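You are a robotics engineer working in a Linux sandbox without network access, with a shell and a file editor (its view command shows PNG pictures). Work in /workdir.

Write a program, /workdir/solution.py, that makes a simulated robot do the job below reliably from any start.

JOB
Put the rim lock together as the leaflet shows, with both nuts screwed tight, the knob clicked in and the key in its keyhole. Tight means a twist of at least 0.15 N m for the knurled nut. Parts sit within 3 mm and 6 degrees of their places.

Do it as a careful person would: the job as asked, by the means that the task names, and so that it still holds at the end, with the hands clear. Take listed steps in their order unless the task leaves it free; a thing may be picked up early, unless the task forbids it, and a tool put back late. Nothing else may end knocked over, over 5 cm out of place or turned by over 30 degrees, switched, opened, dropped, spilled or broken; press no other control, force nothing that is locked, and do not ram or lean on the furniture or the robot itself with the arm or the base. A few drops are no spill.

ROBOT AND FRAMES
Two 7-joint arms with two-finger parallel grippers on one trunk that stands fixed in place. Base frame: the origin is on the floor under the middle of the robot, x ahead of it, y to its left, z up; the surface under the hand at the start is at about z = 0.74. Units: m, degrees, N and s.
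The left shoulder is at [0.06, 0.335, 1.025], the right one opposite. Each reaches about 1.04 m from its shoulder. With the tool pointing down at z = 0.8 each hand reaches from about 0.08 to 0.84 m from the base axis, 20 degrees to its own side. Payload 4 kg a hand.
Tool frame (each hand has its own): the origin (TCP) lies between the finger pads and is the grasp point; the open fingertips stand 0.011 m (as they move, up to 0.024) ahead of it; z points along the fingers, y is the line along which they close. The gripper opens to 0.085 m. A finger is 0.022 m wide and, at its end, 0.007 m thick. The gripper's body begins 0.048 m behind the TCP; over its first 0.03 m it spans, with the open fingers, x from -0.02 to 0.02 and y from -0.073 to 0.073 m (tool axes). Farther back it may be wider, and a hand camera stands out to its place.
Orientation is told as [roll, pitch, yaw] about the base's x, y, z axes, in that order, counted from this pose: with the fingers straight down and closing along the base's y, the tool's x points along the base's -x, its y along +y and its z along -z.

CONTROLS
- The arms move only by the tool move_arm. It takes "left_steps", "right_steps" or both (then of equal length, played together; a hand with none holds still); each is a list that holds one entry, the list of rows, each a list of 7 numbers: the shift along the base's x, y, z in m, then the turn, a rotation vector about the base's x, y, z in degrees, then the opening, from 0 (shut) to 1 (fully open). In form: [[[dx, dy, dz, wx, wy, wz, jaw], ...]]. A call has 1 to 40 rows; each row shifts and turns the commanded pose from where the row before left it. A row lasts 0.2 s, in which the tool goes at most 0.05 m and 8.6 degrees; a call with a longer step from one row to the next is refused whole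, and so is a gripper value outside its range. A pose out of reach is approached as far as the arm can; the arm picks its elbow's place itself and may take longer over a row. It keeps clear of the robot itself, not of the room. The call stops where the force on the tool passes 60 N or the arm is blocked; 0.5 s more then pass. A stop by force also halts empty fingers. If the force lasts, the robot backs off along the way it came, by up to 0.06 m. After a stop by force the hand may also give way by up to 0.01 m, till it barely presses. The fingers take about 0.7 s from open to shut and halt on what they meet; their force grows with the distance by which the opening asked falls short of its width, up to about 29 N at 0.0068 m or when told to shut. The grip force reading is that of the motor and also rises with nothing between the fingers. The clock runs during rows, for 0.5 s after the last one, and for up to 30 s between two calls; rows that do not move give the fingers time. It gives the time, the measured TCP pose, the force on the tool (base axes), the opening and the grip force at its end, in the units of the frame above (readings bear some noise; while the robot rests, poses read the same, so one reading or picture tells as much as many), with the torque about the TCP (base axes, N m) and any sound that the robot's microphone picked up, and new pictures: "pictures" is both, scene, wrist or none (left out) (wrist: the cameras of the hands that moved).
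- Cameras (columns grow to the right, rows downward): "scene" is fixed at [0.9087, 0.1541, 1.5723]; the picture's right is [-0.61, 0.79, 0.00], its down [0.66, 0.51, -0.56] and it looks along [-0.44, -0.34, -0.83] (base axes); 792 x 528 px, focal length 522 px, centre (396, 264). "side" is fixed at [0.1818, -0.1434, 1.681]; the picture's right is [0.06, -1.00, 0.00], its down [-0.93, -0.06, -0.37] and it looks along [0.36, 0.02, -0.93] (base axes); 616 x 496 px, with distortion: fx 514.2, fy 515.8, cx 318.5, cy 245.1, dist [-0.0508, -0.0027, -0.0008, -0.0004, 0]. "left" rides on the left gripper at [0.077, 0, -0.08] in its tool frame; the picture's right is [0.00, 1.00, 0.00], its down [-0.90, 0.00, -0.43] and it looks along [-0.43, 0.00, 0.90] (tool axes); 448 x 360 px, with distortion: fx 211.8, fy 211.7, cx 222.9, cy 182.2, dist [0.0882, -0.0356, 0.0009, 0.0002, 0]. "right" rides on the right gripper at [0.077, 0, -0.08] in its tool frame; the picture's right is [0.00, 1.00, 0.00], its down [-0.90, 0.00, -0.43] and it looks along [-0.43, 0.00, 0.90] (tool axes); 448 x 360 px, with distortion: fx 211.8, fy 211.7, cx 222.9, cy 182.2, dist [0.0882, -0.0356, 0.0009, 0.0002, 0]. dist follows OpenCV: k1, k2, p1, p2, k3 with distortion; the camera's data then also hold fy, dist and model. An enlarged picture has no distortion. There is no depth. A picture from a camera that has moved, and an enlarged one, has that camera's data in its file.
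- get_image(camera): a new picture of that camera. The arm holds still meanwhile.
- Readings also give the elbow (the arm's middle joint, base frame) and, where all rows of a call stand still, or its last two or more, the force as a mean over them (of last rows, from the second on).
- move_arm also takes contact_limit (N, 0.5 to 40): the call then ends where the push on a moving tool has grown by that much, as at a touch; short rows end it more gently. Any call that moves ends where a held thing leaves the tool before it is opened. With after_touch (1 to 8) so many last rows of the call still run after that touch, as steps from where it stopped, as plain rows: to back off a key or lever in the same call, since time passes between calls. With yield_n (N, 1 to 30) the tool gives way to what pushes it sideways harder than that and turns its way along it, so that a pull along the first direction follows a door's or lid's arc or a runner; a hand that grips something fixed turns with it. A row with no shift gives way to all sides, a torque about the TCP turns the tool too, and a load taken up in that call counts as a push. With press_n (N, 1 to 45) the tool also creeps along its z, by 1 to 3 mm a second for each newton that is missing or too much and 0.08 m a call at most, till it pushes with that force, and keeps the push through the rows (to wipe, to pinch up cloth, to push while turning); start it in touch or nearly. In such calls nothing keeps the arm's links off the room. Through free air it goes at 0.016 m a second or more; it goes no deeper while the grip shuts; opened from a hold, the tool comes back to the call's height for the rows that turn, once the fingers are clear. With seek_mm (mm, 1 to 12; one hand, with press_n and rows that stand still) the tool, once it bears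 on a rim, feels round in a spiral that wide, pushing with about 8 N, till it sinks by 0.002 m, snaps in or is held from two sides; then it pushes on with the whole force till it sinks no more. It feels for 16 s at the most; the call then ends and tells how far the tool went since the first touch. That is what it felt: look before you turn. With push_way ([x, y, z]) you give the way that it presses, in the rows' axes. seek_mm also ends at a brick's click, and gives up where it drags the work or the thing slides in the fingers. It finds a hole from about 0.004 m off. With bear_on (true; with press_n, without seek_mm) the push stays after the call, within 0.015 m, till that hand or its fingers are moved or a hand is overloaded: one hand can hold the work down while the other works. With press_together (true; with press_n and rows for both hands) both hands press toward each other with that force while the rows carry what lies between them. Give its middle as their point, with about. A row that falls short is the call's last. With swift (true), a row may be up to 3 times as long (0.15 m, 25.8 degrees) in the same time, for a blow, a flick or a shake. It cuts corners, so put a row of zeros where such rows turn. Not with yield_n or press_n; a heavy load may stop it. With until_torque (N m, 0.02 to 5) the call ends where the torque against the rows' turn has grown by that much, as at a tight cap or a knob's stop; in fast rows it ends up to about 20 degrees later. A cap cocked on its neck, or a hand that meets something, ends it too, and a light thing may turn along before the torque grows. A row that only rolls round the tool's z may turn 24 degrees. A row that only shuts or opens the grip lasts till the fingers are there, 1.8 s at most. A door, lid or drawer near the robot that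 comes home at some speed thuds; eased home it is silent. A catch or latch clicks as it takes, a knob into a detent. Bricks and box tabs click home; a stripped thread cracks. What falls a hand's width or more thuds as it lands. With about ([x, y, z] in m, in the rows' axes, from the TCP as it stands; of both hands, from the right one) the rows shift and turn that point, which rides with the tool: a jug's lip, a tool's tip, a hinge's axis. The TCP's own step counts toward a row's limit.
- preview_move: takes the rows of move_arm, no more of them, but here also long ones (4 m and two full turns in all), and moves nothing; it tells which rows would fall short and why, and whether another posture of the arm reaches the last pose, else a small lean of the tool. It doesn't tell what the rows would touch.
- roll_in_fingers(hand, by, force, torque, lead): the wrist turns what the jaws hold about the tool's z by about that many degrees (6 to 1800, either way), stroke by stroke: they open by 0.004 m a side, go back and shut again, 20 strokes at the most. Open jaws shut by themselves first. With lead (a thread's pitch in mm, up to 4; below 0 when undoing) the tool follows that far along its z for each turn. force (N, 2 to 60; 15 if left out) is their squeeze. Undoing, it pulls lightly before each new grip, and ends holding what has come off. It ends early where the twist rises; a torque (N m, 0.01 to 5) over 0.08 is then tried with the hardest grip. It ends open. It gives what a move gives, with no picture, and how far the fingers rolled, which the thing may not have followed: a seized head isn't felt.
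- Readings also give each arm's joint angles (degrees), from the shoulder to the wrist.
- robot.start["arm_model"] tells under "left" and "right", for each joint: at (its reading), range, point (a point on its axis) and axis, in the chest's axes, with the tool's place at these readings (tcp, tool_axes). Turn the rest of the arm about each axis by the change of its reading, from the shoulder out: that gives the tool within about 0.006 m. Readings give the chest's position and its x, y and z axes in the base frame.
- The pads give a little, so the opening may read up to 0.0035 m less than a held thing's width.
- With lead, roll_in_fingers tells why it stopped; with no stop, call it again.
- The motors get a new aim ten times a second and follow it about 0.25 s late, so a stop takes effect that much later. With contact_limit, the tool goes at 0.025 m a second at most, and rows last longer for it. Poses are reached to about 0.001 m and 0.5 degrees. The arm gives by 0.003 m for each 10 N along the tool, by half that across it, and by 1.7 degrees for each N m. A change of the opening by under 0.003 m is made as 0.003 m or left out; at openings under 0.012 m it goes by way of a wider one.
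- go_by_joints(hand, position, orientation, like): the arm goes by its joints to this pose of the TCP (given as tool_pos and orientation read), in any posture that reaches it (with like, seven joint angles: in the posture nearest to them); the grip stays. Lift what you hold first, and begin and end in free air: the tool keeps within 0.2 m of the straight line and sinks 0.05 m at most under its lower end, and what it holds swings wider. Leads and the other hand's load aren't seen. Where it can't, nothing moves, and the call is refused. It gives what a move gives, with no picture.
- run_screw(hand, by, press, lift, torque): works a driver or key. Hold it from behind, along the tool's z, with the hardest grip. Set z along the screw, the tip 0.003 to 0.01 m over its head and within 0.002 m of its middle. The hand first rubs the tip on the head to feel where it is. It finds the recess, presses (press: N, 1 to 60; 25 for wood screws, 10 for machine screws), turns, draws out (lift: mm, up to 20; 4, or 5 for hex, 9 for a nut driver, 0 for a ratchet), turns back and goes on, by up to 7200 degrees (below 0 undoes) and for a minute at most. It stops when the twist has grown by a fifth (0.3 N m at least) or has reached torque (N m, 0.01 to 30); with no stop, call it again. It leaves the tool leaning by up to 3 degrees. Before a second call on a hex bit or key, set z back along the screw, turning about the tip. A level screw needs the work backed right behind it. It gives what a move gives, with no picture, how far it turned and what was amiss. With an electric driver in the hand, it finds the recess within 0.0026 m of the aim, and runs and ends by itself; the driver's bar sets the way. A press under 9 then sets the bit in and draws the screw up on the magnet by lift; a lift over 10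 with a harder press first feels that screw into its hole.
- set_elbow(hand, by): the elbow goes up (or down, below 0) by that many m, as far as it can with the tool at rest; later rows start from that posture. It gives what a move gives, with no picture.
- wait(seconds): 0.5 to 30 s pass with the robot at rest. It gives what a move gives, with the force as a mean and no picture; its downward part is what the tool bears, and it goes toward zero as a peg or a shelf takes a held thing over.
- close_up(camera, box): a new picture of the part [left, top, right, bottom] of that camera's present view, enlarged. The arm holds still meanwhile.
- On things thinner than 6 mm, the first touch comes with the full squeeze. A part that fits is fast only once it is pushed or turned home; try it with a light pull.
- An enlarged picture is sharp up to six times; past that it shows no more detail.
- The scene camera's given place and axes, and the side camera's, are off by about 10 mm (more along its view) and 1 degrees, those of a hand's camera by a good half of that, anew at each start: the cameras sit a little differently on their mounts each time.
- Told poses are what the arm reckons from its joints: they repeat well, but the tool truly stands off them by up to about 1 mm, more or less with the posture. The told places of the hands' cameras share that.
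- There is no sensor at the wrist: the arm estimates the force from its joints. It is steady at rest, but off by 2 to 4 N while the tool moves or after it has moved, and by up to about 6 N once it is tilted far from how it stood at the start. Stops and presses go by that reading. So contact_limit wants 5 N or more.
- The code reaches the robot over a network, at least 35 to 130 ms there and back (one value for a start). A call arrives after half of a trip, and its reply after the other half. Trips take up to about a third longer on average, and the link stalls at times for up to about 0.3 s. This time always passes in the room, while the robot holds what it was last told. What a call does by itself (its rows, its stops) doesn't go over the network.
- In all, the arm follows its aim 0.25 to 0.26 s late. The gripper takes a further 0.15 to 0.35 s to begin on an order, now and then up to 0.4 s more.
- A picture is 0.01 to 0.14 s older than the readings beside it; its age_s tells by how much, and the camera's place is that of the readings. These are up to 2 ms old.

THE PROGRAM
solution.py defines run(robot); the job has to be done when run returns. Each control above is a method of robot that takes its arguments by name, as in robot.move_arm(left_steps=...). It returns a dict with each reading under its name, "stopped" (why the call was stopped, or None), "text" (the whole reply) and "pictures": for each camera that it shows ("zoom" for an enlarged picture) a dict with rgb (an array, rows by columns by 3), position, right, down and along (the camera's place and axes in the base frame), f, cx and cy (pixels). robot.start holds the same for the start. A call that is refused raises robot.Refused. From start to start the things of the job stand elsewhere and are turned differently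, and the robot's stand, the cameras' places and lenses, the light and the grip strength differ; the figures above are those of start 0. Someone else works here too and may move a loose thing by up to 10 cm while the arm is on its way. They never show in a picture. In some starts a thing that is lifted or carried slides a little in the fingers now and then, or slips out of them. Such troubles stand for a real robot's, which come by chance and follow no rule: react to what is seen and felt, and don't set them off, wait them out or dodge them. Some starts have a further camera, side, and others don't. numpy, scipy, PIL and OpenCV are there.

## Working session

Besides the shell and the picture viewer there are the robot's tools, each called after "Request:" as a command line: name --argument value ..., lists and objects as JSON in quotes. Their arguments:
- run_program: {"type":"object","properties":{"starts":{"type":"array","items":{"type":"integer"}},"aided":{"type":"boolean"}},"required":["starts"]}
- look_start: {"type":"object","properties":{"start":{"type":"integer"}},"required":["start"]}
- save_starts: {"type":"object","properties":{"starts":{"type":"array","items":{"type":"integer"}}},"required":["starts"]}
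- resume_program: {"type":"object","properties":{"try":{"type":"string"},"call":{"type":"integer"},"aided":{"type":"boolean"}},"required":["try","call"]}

Start 0 reads:
clock: 0.0
left_tool_pos: [0.527, 0.1316, 1.0314]
left_orientation: [0.0, 0.0, 0.0]
left_ft_force: [0.0, 0.0, 0.0]
left_torque: [0.0, 0.0, 0.0]
left_grip_width: 0.0853
left_grip_force: 0.1
left_joint angles: [1.8, 33.0, -38.6, 71.0, 20.1, 82.5, 141.7]
left_elbow: [0.286, 0.3299, 1.3801]
right_tool_pos: [0.4172, -0.3488, 1.0796]
right_orientation: [0.0, -0.1, 0.0]
right_ft_force: [0.0, 0.0, 0.0]
right_torque: [0.0, 0.0, 0.0]
right_grip_width: 0.0853
right_grip_force: 0.1
right_joint angles: [115.4, -37.1, 76.9, 94.9, 36.1, 93.8, 141.1]
right_elbow: [0.1761, -0.5498, 1.364]
chest position: [0.0, -0.0, 1.0247]
chest axes: [[1.0, 0.0004, 0.0], [-0.0004, 1.0, 0.0], [0.0, 0.0, 1.0]]
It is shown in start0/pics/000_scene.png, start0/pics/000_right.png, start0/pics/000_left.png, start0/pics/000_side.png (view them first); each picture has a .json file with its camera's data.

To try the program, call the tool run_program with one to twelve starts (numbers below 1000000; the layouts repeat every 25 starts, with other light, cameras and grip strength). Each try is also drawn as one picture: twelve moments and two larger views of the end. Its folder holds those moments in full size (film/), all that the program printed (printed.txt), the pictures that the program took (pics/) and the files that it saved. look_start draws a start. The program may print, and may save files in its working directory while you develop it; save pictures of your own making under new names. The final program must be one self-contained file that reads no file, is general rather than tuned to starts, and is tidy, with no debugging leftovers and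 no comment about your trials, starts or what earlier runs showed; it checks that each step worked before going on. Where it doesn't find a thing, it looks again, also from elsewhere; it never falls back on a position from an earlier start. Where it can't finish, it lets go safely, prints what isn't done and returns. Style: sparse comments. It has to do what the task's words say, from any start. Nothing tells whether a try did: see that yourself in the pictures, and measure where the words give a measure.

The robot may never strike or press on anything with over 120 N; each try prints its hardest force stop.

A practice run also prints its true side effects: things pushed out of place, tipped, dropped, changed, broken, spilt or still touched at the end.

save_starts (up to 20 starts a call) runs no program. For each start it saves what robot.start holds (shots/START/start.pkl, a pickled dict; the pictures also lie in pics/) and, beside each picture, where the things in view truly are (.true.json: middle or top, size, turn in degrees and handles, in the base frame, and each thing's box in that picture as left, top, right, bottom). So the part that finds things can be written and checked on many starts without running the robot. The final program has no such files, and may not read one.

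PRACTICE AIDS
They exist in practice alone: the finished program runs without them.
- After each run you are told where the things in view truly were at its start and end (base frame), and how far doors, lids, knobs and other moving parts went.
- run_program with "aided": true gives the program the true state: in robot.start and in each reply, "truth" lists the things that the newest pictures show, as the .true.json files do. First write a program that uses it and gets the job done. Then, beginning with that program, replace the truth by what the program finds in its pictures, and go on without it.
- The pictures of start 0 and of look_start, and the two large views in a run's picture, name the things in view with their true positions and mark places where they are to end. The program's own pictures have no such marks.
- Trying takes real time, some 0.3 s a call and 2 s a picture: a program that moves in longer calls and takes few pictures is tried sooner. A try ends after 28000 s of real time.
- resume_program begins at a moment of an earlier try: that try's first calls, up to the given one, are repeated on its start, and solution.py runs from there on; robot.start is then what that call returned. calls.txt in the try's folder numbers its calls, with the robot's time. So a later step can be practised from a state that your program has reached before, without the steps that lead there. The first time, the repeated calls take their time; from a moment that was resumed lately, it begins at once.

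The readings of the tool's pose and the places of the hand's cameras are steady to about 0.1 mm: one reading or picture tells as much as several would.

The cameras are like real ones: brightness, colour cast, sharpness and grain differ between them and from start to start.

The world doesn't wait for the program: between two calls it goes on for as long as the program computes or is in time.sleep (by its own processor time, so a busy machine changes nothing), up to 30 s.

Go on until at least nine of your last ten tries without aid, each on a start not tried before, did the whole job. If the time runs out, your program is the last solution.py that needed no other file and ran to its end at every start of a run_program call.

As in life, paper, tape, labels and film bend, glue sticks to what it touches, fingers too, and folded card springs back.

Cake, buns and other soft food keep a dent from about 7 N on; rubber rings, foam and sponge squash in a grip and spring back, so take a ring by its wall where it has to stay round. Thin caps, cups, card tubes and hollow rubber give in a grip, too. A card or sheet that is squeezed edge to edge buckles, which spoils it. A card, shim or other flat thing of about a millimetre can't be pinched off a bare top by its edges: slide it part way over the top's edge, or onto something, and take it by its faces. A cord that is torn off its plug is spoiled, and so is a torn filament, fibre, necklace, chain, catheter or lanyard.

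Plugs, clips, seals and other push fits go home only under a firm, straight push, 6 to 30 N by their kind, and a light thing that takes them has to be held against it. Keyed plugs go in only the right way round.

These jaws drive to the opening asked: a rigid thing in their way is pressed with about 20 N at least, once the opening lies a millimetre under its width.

```bash
cd /workdir; ls -laR . | head -50; cat start0/pics/*.json; nproc; free -g; python3 -c "import cv2, scipy, numpy; print(cv2.__version__, scipy.__version__, numpy.__version__)"
```

```text
.:
total 16
drwxr-xr-x  4 agent agent 4096 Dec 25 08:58 .
drwxr-xr-x 22 root  root  4096 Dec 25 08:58 ..
drwxr-xr-x  2 agent agent 4096 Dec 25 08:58 pics
drwxr-xr-x  3 agent agent 4096 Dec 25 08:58 start0

./pics:
total 8
drwxr-xr-x 2 agent agent 4096 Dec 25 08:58 .
drwxr-xr-x 4 agent agent 4096 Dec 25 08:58 ..

./start0:
total 12
drwxr-xr-x 3 agent agent 4096 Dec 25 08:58 .
drwxr-xr-x 4 agent agent 4096 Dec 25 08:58 ..
drwxr-xr-x 2 agent agent 4096 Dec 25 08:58 pics

./start0/pics:
total 1740
drwxr-xr-x 2 agent agent   4096 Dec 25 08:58 .
drwxr-xr-x 3 agent agent   4096 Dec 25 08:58 ..
-rw-r--r-- 1 agent agent    271 Jan  1  1970 000_left.json
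-rw-r--r-- 1 agent agent 257247 Jan  1  1970 000_left.png
-rw-r--r-- 1 agent agent    271 Jan  1  1970 000_right.json
-rw-r--r-- 1 agent agent 275107 Jan  1  1970 000_right.png
-rw-r--r-- 1 agent agent    198 Jan  1  1970 000_scene.json
-rw-r--r-- 1 agent agent 743318 Jan  1  1970 000_scene.png
-rw-r--r-- 1 agent agent    279 Jan  1  1970 000_side.json
-rw-r--r-- 1 agent agent 471520 Jan  1  1970 000_side.png
{"position": [0.4494, 0.1315, 1.1129], "right": [-0.0007, 1.0, 0.0012], "down": [0.903, 0.0001, 0.4297], "along": [0.4297, 0.0014, -0.903], "f": 211.8, "cx": 222.9, "cy": 182.2, "fy": 211.7, "dist": [0.0882, -0.0356, 0.0009, 0.0002, 0], "model": "radial", "age_s": 0.043}{"position": [0.3405, -0.35, 1.1596], "right": [0.0001, 1.0, 0.0009], "down": [0.9022, -0.0005, 0.4313], "along": [0.4313, 0.0007, -0.9022], "f": 211.8, "cx": 222.9, "cy": 182.2, "fy": 211.7, "dist": [0.0882, -0.0356, 0.0009, 0.0002, 0], "model": "radial", "age_s": 0.03}{"position": [0.9087, 0.1541, 1.5723], "right": [-0.6123, 0.7906, 0.0], "down": [0.6565, 0.5084, -0.5572], "along": [-0.4405, -0.3412, -0.8304], "f": 522.2, "cx": 396.0, "cy": 264.0, "age_s": 0.065}{"position": [0.1818, -0.1434, 1.681], "right": [0.0647, -0.9979, 0.0], "down": [-0.9289, -0.0602, -0.3654], "along": [0.3646, 0.0236, -0.9309], "f": 514.2, "cx": 318.5, "cy": 245.1, "fy": 515.8, "dist": [-0.0508, -0.0027, -0.0008, -0.0004, 0], "model": "radial", "age_s": 0.089}2
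               total        used        free      shared  buff/cache   available
Mem:               3           0           3           0           0           3
Swap:              0           0           0
4.12.0 1.16.1 2.3.5
```

View /workdir/start0/pics/000_scene.png

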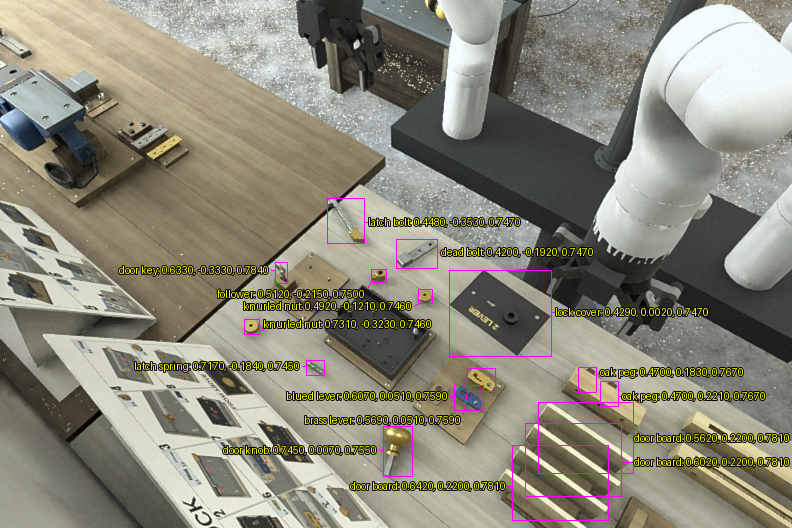

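View /workdir/start0/pics/000_right.png

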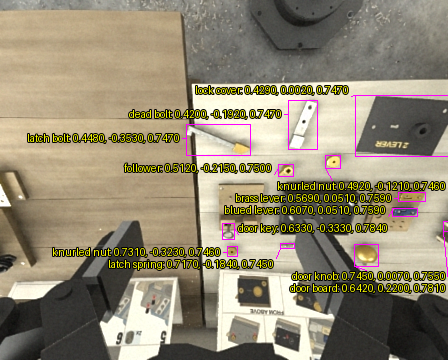

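View /workdir/start0/pics/000_left.png

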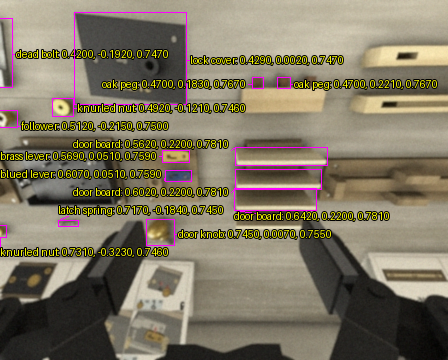

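View /workdir/start0/pics/000_side.png

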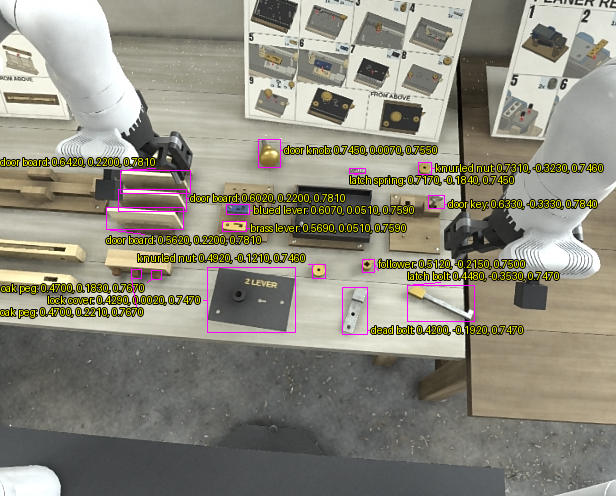

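Request:
save_starts --starts '[0,1,2,3,4,5,6,7,8,9,10,11]'

```text
shots/0: start.pkl, pics/000_scene.true.json, pics/000_right.true.json, pics/000_left.true.json, pics/000_side.true.json
shots/1: start.pkl, pics/000_scene.true.json, pics/000_right.true.json, pics/000_left.true.json, pics/000_side.true.json
shots/2: start.pkl, pics/000_scene.true.json, pics/000_right.true.json, pics/000_left.true.json, pics/000_side.true.json
shots/3: start.pkl, pics/000_scene.true.json, pics/000_right.true.json, pics/000_left.true.json, pics/000_side.true.json
shots/4: start.pkl, pics/000_scene.true.json, pics/000_right.true.json, pics/000_left.true.json, pics/000_side.true.json
shots/5: start.pkl, pics/000_scene.true.json, pics/000_right.true.json, pics/000_left.true.json, pics/000_side.true.json
shots/6: start.pkl, pics/000_scene.true.json, pics/000_right.true.json, pics/000_left.true.json, pics/000_side.true.json
shots/7: start.pkl, pics/000_scene.true.json, pics/000_right.true.json, pics/000_left.true.json, pics/000_side.true.json
shots/8: start.pkl, pics/000_scene.true.json, pics/000_right.true.json, pics/000_left.true.json, pics/000_side.true.json
shots/9: start.pkl, pics/000_scene.true.json, pics/000_right.true.json, pics/000_left.true.json, pics/000_side.true.json
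shots/10: start.pkl, pics/000_scene.true.json, pics/000_right.true.json, pics/000_left.true.json, pics/000_side.true.json
shots/11: start.pkl, pics/000_scene.true.json, pics/000_right.true.json, pics/000_left.true.json, pics/000_side.true.json
```

```bash
cd /workdir; cat > solution.py <<'EOF'
import numpy as np, pickle
from PIL import Image
def run(robot):
    print({k:v for k,v in robot.start.items() if k not in ('pictures',)})
    print(dir(robot))
    for i,box in enumerate([[240,0,470,150],[240,0,360,80],[350,0,470,80],[240,60,360,140],[350,60,470,140],[280,170,390,260],[200,170,300,250],[380,160,460,240],[200,255,310,340],[300,250,400,340],[390,260,490,340],[230,130,310,180]]):
        r=robot.close_up(camera='side',box=box)
        print(r['text'])
EOF
```

```text
(no output)
```

Request:
run_program --starts '[0]' --aided true

```text
start 0: the program ran to its end; ended at 1 s after 12 calls; force stops 0; side effects: none; picture: runs/002_start0/film.png
truly, at the start (base frame, m): latch bolt middle [0.448, -0.353, 0.747], turned 67.0 degrees; latch spring middle [0.717, -0.184, 0.745], turned 94.0 degrees; follower middle [0.512, -0.215, 0.75], turned -131.0 degrees; dead bolt middle [0.42, -0.192, 0.747], turned -15.0 degrees; brass lever middle [0.569, 0.051, 0.759], turned -90.0 degrees; blued lever middle [0.607, 0.051, 0.759], turned -90.0 degrees; lock cover middle [0.429, 0.002, 0.747], turned -94.0 degrees; door key middle [0.633, -0.333, 0.784], turned -90.0 degrees; knurled nut middle [0.492, -0.121, 0.746], turned -84.0 degrees; knurled nut middle [0.731, -0.323, 0.746], turned 116.0 degrees; door knob middle [0.745, 0.007, 0.755], turned -20.0 degrees; door board middle [0.562, 0.22, 0.781], turned -90.0 degrees; door board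 middle [0.602, 0.22, 0.781], turned -90.0 degrees; oak peg middle [0.47, 0.183, 0.767], turned -90.0 degrees; oak peg middle [0.47, 0.221, 0.767], turned -90.0 degrees; door board middle [0.642, 0.22, 0.781], turned -90.0 degrees
truly, at the end (base frame, m): latch bolt middle [0.448, -0.353, 0.747], turned 67.0 degrees; latch spring middle [0.717, -0.184, 0.745], turned 94.0 degrees; follower middle [0.512, -0.215, 0.75], turned -131.0 degrees; dead bolt middle [0.42, -0.192, 0.747], turned -15.0 degrees; brass lever middle [0.569, 0.051, 0.759], turned -90.0 degrees; blued lever middle [0.607, 0.051, 0.759], turned -90.0 degrees; lock cover middle [0.429, 0.002, 0.747], turned -94.0 degrees; door key middle [0.633, -0.333, 0.784], turned -90.0 degrees; knurled nut middle [0.492, -0.121, 0.746], turned -84.0 degrees; knurled nut middle [0.731, -0.323, 0.746], turned 116.0 degrees; door knob middle [0.745, 0.007, 0.755], turned -20.0 degrees; door board middle [0.562, 0.22, 0.781], turned -90.0 degrees; door board middle [0.602, 0.22, 0.781], turned -90.0 degrees; oak peg middle [0.47, 0.183, 0.767], turned -90.0 degrees; oak peg middle [0.47, 0.221, 0.767], turned -90.0 degrees; door board middle [0.642, 0.22, 0.781], turned -90.0 degrees
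left': {'at': [1.82, 33.02, -38.57, 71.02, 20.05, 82.53, 141.69], 'range': [[-175.0, 175.0], [-126.0, 126.0], [-175.0, 175.0], [2.0, 145.0], [-175.0, 175.0], [-117.0, 117.0], [-175.0, 175.0]], 'point': [[0.06, 0.33, -0.1284], [0.0602, 0.3354, 0.0], [0.175, 0.3381, 0.1764], [0.286, 0.3296, 0.355], [0.4447, 0.1966, 0.33], [0.527, 0.1313, 0.3162], [0.5269, 0.1313, 0.1488]], 'axis': [[0.0, 0.0, -1.0], [0.0318, 0.9995, 0.0], [0.5446, -0.0173, 0.8385], [0.5474, 0.7648, -0.3397], [0.778, -0.6146, -0.1302], [0.6199, 0.7846, 0.0003], [0.0001, 0.0003, -1.0]], 'slides': [False, False, False, False, False, False, False], 'tcp': [0.5269, 0.1313, 0.0067], 'tool_axes': [[-1.0, 0.0, -0.0001], [0.0, 1.0, 0.0003], [0.0001, 0.0003, -1.0]]}, 'right': {'at': [115.44, -37.06, 76.88, 94.93, 36.11, 93.8, 141.06], 'range': [[-175.0, 175.0], [-126.0, 126.0], [-175.0, 175.0], [2.0, 145.0], [-175.0, 175.0], [-117.0, 117.0], [-175.0, 175.0]], 'point': [[0.06, -0.33, -0.1284], [0.0649, -0.3277, 0.0], [0.1251, -0.4395, 0.1679], [0.1761, -0.5501, 0.3395], [0.3345, -0.4157, 0.3574], [0.4166, -0.3492, 0.3645], [0.4168, -0.349, 0.1971]], 'axis': [[0.0, 0.0, 1.0], [-0.903, -0.4295, 0.0], [-0.2589, 0.5443, -0.798], [-0.5388, 0.6043, 0.587], [-0.7764, -0.6266, -0.0677], [-0.6279, 0.7783, -0.0012], [-0.0018, 0.0001, 1.0]], 'slides': [False, False, False, False, False, False, False], 'tcp': [0.4171, -0.3491, 0.055], 'tool_axes': [[-1.0, 0.0008, -0.0018], [0.0008, 1.0, -0.0001], [0.0018, -0.0001, -1.0]]}}}
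['Refused', '__class__', '__delattr__', '__dict__', '__dir__', '__doc__', '__eq__', '__firstlineno__', '__format__', '__ge__', '__getattr__', '__getattribute__', '__getstate__', '__gt__', '__hash__', '__init__', '__init_subclass__', '__le__', '__lt__', '__module__', '__ne__', '__new__', '__reduce__', '__reduce_ex__', '__repr__', '__setattr__', '__sizeof__', '__static_attributes__', '__str__', '__subclasshook__', '__weakref__', '_answer', '_n', 'start']
2.64 times; it has an f, cx and cy of its own
5.07 times; it has an f, cx and cy of its own
5.03 times; it has an f, cx and cy of its own
5.10 times; it has an f, cx and cy of its own
5.06 times; it has an f, cx and cy of its own
5.57 times; it has an f, cx and cy of its own
6.14 times; it has an f, cx and cy of its own
6.24 times; it has an f, cx and cy of its own
5.57 times; it has an f, cx and cy of its own
5.56 times; it has an f, cx and cy of its own
6.08 times; it has an f, cx and cy of its own
7.67 times; it has an f, cx and cy of its own
```

```bash
cd /workdir; ls -R runs/002_start0 | head -80; head -c 5000 runs/002_start0/printed.txt; echo; cat shots/0/pics/000_side.true.json; cat runs/002_start0/calls.txt
```

```text
runs/002_start0:
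calls.txt
film
film.png
pics
printed.txt
solution.py

runs/002_start0/film:
00_0s.png
01_0s.png
02_0s.png
03_0s.png
04_0s.png
05_0s.png
06_1s.png
07_1s.png
08_1s.png
09_1s.png
10_1s.png
11_1s.png

runs/002_start0/pics:
000_left.json
000_left.png
000_right.json
000_right.png
000_scene.json
000_scene.png
000_side.json
000_side.png
001_zoom.json
001_zoom.png
002_zoom.json
002_zoom.png
003_zoom.json
003_zoom.png
004_zoom.json
004_zoom.png
005_zoom.json
005_zoom.png
006_zoom.json
006_zoom.png
007_zoom.json
007_zoom.png
008_zoom.json
008_zoom.png
009_zoom.json
009_zoom.png
010_zoom.json
010_zoom.png
011_zoom.json
011_zoom.png
012_zoom.json
012_zoom.png
{'stopped': None, 'text': 'clock: 0.0\nleft_tool_pos: [0.527, 0.1316, 1.0314]\nleft_orientation: [0.0, 0.0, 0.0]\nleft_ft_force: [0.0, 0.0, 0.0]\nleft_torque: [0.0, 0.0, 0.0]\nleft_grip_width: 0.0853\nleft_grip_force: 0.1\nleft_joint angles: [1.8, 33.0, -38.6, 71.0, 20.1, 82.5, 141.7]\nleft_elbow: [0.286, 0.3299, 1.3801]\nright_tool_pos: [0.4172, -0.3488, 1.0796]\nright_orientation: [0.0, -0.1, 0.0]\nright_ft_force: [0.0, 0.0, 0.0]\nright_torque: [0.0, 0.0, 0.0]\nright_grip_width: 0.0853\nright_grip_force: 0.1\nright_joint angles: [115.4, -37.1, 76.9, 94.9, 36.1, 93.8, 141.1]\nright_elbow: [0.1761, -0.5498, 1.364]\nchest position: [0.0, -0.0, 1.0247]\nchest axes: [[1.0, 0.0004, 0.0], [-0.0004, 1.0, 0.0], [0.0, 0.0, 1.0]]', 'clock': 0.0, 'left_tool_pos': [0.527, 0.1316, 1.0314], 'left_orientation': [0.0, 0.0, 0.0], 'left_ft_force': [0.0, 0.0, 0.0], 'left_torque': [0.0, 0.0, 0.0], 'left_grip_width': 0.0853, 'left_grip_force': 0.1, 'left_joint angles': [1.8, 33.0, -38.6, 71.0, 20.1, 82.5, 141.7], 'left_elbow': [0.286, 0.3299, 1.3801], 'right_tool_pos': [0.4172, -0.3488, 1.0796], 'right_orientation': [0.0, -0.1, 0.0], 'right_ft_force':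 [0.0, 0.0, 0.0], 'right_torque': [0.0, 0.0, 0.0], 'right_grip_width': 0.0853, 'right_grip_force': 0.1, 'right_joint angles': [115.4, -37.1, 76.9, 94.9, 36.1, 93.8, 141.1], 'right_elbow': [0.1761, -0.5498, 1.364], 'chest position': [0.0, -0.0, 1.0247], 'chest axes': [[1.0, 0.0004, 0.0], [-0.0004, 1.0, 0.0], [0.0, 0.0, 1.0]], 'truth': [{'name': 'latch bolt', 'centre': [0.448, -0.353, 0.747], 'size': [0.126, 0.022, 0.014], 'yaw': 67.0, 'tilt': 0, 'foot_top_z': [0.74, 0.754]}, {'name': 'latch spring', 'centre': [0.717, -0.184, 0.745], 'size': [0.033, 0.01, 0.01], 'yaw': 94.0, 'tilt': 0, 'foot_top_z': [0.74, 0.75]}, {'name': 'follower', 'centre': [0.512, -0.215, 0.75], 'size': [0.017, 0.027, 0.02], 'yaw': -131.0, 'tilt': 0, 'foot_top_z': [0.74, 0.76]}, {'name': 'dead bolt', 'centre': [0.42, -0.192, 0.747], 'size': [0.086, 0.022, 0.014], 'yaw': -15.0, 'tilt': 0, 'foot_top_z': [0.74, 0.754]}, {'name': 'brass lever', 'centre': [0.569, 0.051, 0.759], 'size': [0.045, 0.019, 0.004], 'yaw': -90.0, 'tilt': 0, 'foot_top_z': [0.757, 0.761]}, {'name': 'blued lever', 'centre': [0.607, 0.051, 0.759], 'size': [0.045, 0.019, 0.004], 'yaw': -90.0, 'tilt': 0, 'foot_top_z': [0.757, 0.761]}, {'name': 'lock cover', 'centre': [0.429, 0.002, 0.747], 'size': [0.15, 0.104, 0.014], 'yaw': -94.0, 'tilt': 0, 'foot_top_z': [0.74, 0.754]}, {'name': 'door key', 'centre': [0.633, -0.333, 0.784], 'size': [0.025, 0.006, 0.071], 'yaw': -90.0, 'tilt': 4, 'foot_top_z': [0.747, 0.82]}, {'name': 'knurled nut', 'centre': [0.492, -0.121, 0.746], 'size': [0.025, 0.025, 0.013], 'yaw': -84.0, 'tilt': 0, 'foot_top_z': [0.74, 0.753]}, {'name': 'knurled nut', 'centre': [0.731, -0.323, 0.746], 'size': [0.025, 0.025, 0.013], 'yaw': 116.0, 'tilt': 0, 'foot_top_z': [0.74, 0.753]}, {'name': 'door knob', 'centre': [0.745, 0.007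, 0.755], 'size': [0.044, 0.044, 0.072], 'yaw': -20.0, 'tilt': 72, 'foot_top_z': [0.718, 0.791]}, {'name': 'door board', 'centre': [0.562, 0.22, 0.781], 'size': [0.132, 0.008, 0.066], 'yaw': -90.0, 'tilt': 0, 'foot_top_z': [0.748, 0.814]}, {'name': 'door board', 'centre': [0.602, 0.22, 0.781], 'size': [0.132, 0.008, 0.066], 'yaw': -90.0, 'tilt': 0, 'foot_top_z': [0.748, 0.814]}, {'name': 'oak peg', 'centre': [0.47, 0.183, 0.767], 'size': [0.012, 0.012, 0.044], 'yaw': -90.0, 'tilt': 90, 'foot_top_z': [0.76, 0.774]}, {'name': 'oak peg', 'centre': [0.47, 0.221, 0.767], 'size': [0.012, 0.012, 0.044], 'yaw': -90.0, 'tilt': 90, 'foot_top_z': [0.76, 0.774]}, {'name': 'door board', 'centre': [0.642, 0.22, 0.781], 'size': [0.132, 0.008, 0.066], 'yaw': -90.0, 'tilt': 0, 'foot_top_z': [0.748, 0.814]}], 'arm_model': {'left': {'at': [1.82, 33.02, -38.57, 71.02, 20.05, 82.53, 141.69], 'range': [[-175.0, 175.0], [-126.0, 126.0], [-175.0, 175.0], [2.0, 145.0], [-175.0, 175.0], [-117.0, 117.0], [-175.0, 175.0]], 'point': [[0.06, 0.33, -0.1284], [0.0602, 0.3354, 0.0], [0.175, 0.3381, 0.1764], [0.286, 0.3296, 0.355], [0.4447, 0.1966, 0.33], [0.527, 0.1313, 0.3162], [0.5269, 0.1313, 0.1488]], 'axis': [[0.0, 0.0, -1.0], [0.0318, 0.9995, 0.0], [0.5446, -0.0173, 0.8385], [0.5474, 0.7648, -0.3397], [0.778, -0.6146, -0.1302], [0.6199, 0.7846, 0.0003], [0.0001, 0.0003, -1.0]], 'slides': [False, False, False, False, False, False, False], 'tcp': [0.5269, 0.1313, 0.0067], 'tool_axes': [[-1.0, 0.0, -0.0001], [0.0, 1.0, 0.0003], [0.0001, 0.0003, -1.0]]}, 'right': {'at': [115.44, -37.06, 76.88, 94.93, 36.11, 93.8, 141.06], 'range': [[-175.0, 175.0], [-126.0, 126.0], [-175.0, 175.0], [2.0, 145.0], [-175.0, 175.0], [-117.0, 117.0], [-175.0, 175.0]], 'point': [[0.06, -0.33, -0.1284], [0.0649, -0.3277, 0.0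], [0.1251, -0.4395, 0.1679], [0.1761, -0.5501, 0.3395], [0.3345, -0.4157, 0.3574], [0.4166, -0.3492, 0.3645], [0.4168, -0.349, 0.1971]], 'axis': [[0.0, 0.0, 1.0], [-0.903, -0.4295, 0.0], [-0.2589, 0.5443, -0.798], [-0.5388, 0.6043, 0.587], [-0.77
{"time_s": 0.0, "things": [{"name": "latch bolt", "centre": [0.448, -0.353, 0.747], "size": [0.126, 0.022, 0.014], "yaw": 67.0, "tilt": 0, "foot_top_z": [0.74, 0.754], "box": [407, 285, 474, 321]}, {"name": "latch spring", "centre": [0.717, -0.184, 0.745], "size": [0.033, 0.01, 0.01], "yaw": 94.0, "tilt": 0, "foot_top_z": [0.74, 0.75], "box": [349, 168, 365, 173]}, {"name": "follower", "centre": [0.512, -0.215, 0.75], "size": [0.017, 0.027, 0.02], "yaw": -131.0, "tilt": 0, "foot_top_z": [0.74, 0.76], "box": [362, 259, 374, 272]}, {"name": "dead bolt", "centre": [0.42, -0.192, 0.747], "size": [0.086, 0.022, 0.014], "yaw": -15.0, "tilt": 0, "foot_top_z": [0.74, 0.754], "box": [342, 287, 367, 334]}, {"name": "brass lever", "centre": [0.569, 0.051, 0.759], "size": [0.045, 0.019, 0.004], "yaw": -90.0, "tilt": 0, "foot_top_z": [0.757, 0.761], "box": [222, 221, 246, 231]}, {"name": "blued lever", "centre": [0.607, 0.051, 0.759], "size": [0.045, 0.019, 0.004], "yaw": -90.0, "tilt": 0, "foot_top_z": [0.757, 0.761], "box": [226, 204, 249, 214]}, {"name": "lock cover", "centre": [0.429, 0.002, 0.747], "size": [0.15, 0.104, 0.014], "yaw": -94.0, "tilt": 0, "foot_top_z": [0.74, 0.754], "box": [207, 267, 295, 332]}, {"name": "door key", "centre": [0.633, -0.333, 0.784], "size": [0.025, 0.006, 0.071], "yaw": -90.0, "tilt": 4, "foot_top_z": [0.747, 0.82], "box": [428, 195, 444, 208]}, {"name": "knurled nut", "centre": [0.492, -0.121, 0.746], "size": [0.025, 0.025, 0.013], "yaw": -84.0, "tilt": 0, "foot_top_z": [0.74, 0.753], "box": [312, 264,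 325, 278]}, {"name": "knurled nut", "centre": [0.731, -0.323, 0.746], "size": [0.025, 0.025, 0.013], "yaw": 116.0, "tilt": 0, "foot_top_z": [0.74, 0.753], "box": [418, 162, 431, 174]}, {"name": "door knob", "centre": [0.745, 0.007, 0.755], "size": [0.044, 0.044, 0.072], "yaw": -20.0, "tilt": 72, "foot_top_z": [0.718, 0.791], "box": [258, 139, 280, 167]}, {"name": "door board", "centre": [0.562, 0.22, 0.781], "size": [0.132, 0.008, 0.066], "yaw": -90.0, "tilt": 0, "foot_top_z": [0.748, 0.814], "box": [106, 207, 183, 229]}, {"name": "door board", "centre": [0.602, 0.22, 0.781], "size": [0.132, 0.008, 0.066], "yaw": -90.0, "tilt": 0, "foot_top_z": [0.748, 0.814], "box": [118, 189, 186, 211]}, {"name": "oak peg", "centre": [0.47, 0.183, 0.767], "size": [0.012, 0.012, 0.044], "yaw": -90.0, "tilt": 90, "foot_top_z": [0.76, 0.774], "box": [151, 270, 161, 279]}, {"name": "oak peg", "centre": [0.47, 0.221, 0.767], "size": [0.012, 0.012, 0.044], "yaw": -90.0, "tilt": 90, "foot_top_z": [0.76, 0.774], "box": [131, 269, 141, 278]}, {"name": "door board", "centre": [0.642, 0.22, 0.781], "size": [0.132, 0.008, 0.066], "yaw": -90.0, "tilt": 0, "foot_top_z": [0.748, 0.814], "box": [120, 170, 190, 193]}]}1 0.1 s close_up
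2 0.2 s close_up
3 0.3 s close_up
4 0.4 s close_up
5 0.5 s close_up
6 0.6 s close_up
7 0.7 s close_up
8 0.8 s close_up
9 0.9 s close_up
10 1.0 s close_up
11 1.1 s close_up
12 1.2 s close_up
```

View /workdir/runs/002_start0/pics/001_zoom.png

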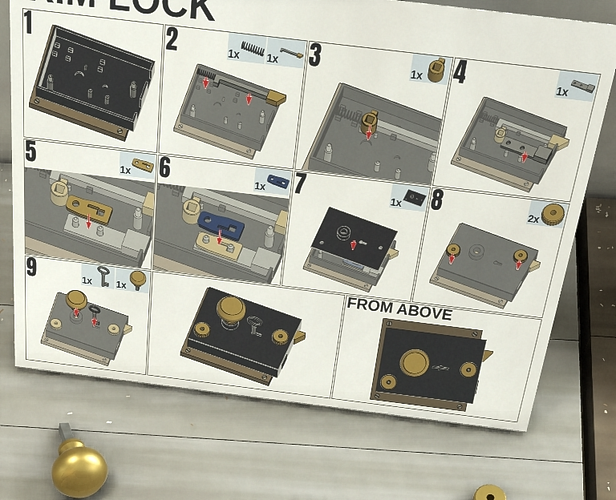

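View /workdir/runs/002_start0/pics/002_zoom.png

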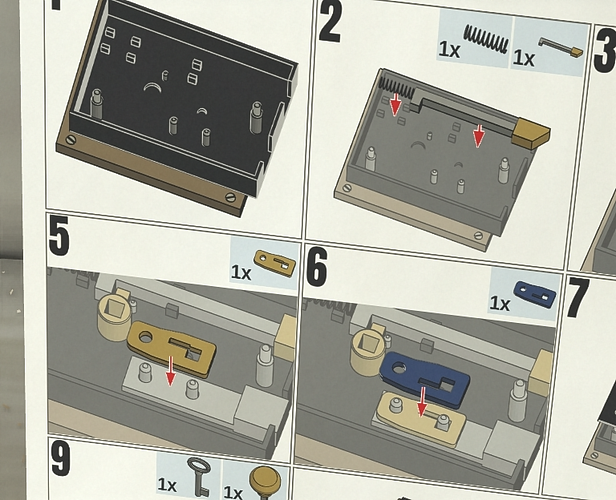

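View /workdir/runs/002_start0/pics/003_zoom.png

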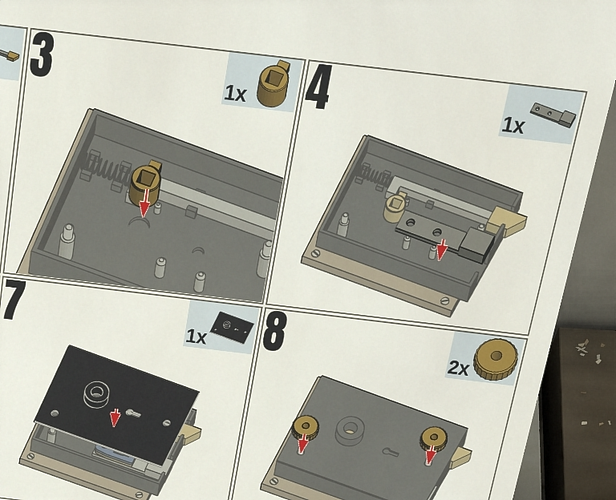

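View /workdir/runs/002_start0/pics/004_zoom.png

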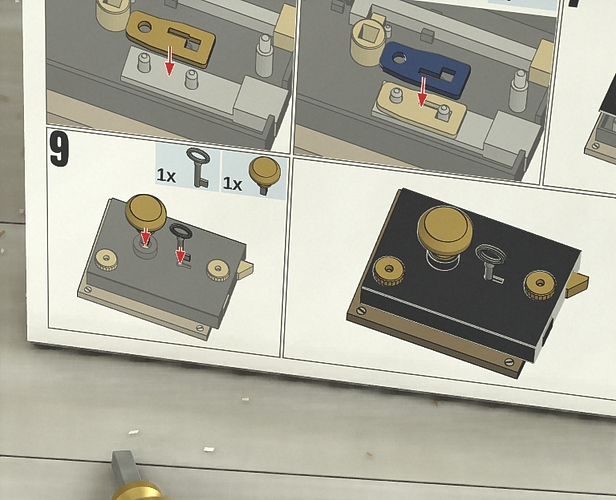

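View /workdir/runs/002_start0/pics/005_zoom.png

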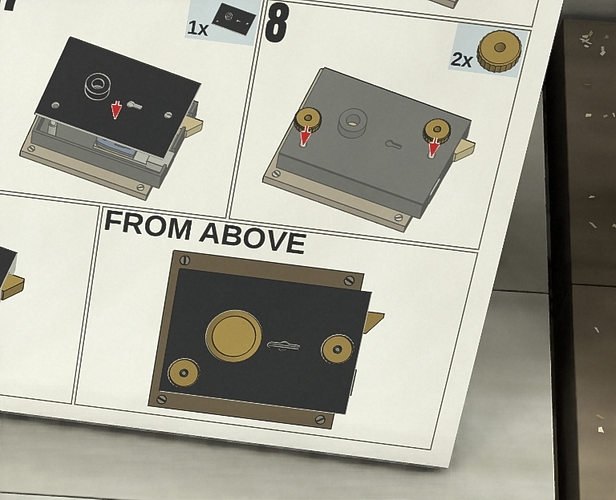

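View /workdir/runs/002_start0/pics/006_zoom.png

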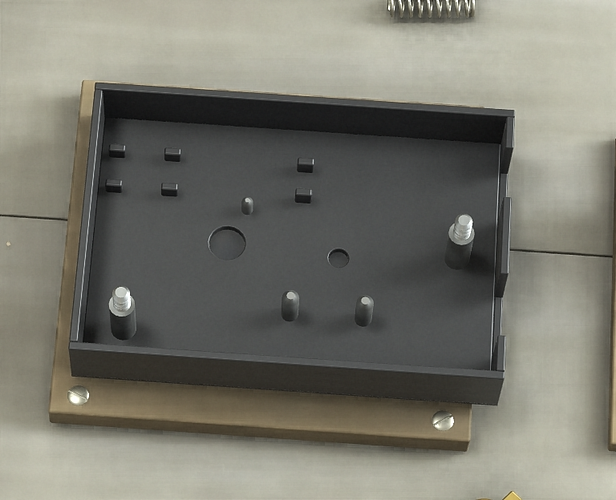

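View /workdir/runs/002_start0/film.png

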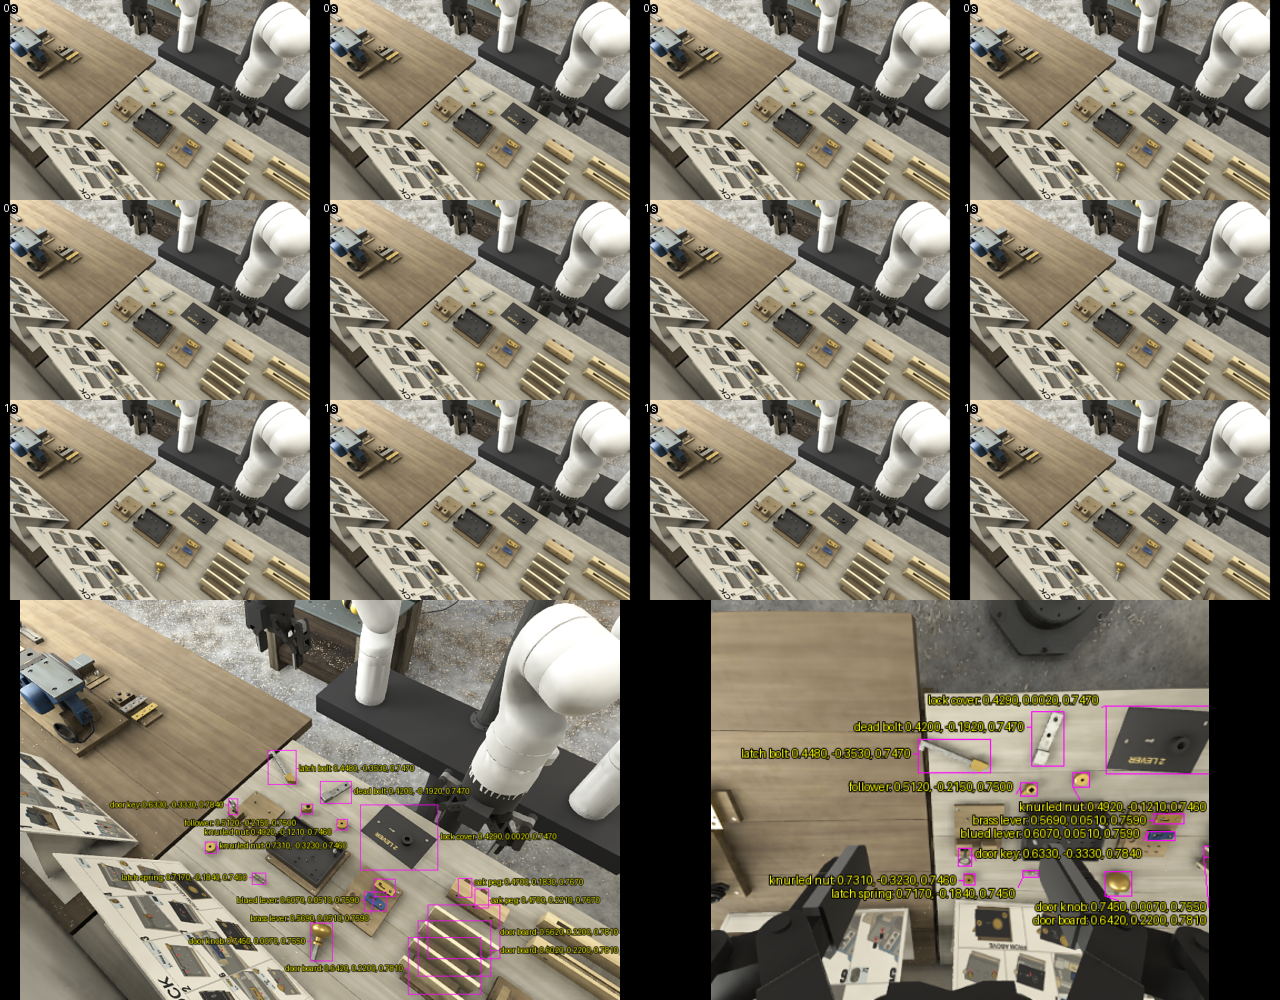

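```bash
cd /workdir; mkdir -p tmp; cat > tools.py <<'EOF'
import sys
from PIL import Image, ImageDraw
def montage(files, out, cols=2, size=None, label=True):
    ims=[Image.open(f).convert('RGB') if isinstance(f,str) else Image.fromarray(f) for f in files]
    if size: ims=[i.resize((size,int(i.height*size/i.width)),Image.LANCZOS) for i in ims]
    w=max(i.width for i in ims);h=max(i.height for i in ims)
    rows=(len(ims)+cols-1)//cols
    M=Image.new('RGB',(w*cols,h*rows))
    for k,i in enumerate(ims):
        M.paste(i,((k%cols)*w,(k//cols)*h))
        if label and isinstance(files[k],str): ImageDraw.Draw(M).text(((k%cols)*w+3,(k//cols)*h+3),'/'.join(files[k].split('/')[-3::2]),fill=(255,0,0))
    M.save(out)
if __name__=='__main__':
    montage(sys.argv[4:],sys.argv[1],int(sys.argv[2]),int(sys.argv[3]) or None)
EOF
P=runs/002_start0/pics; python3 tools.py tmp/m.png 3 0 $P/00[789]_zoom.png $P/01[012]_zoom.png
python3 tools.py tmp/m2.png 3 640 shots/{1,2,3,4,5,6}/pics/000_scene.png;python3 tools.py tmp/m3.png 3 640 shots/{7,8,9,10,11,0}/pics/000_scene.png
```

```text
(no output)
```

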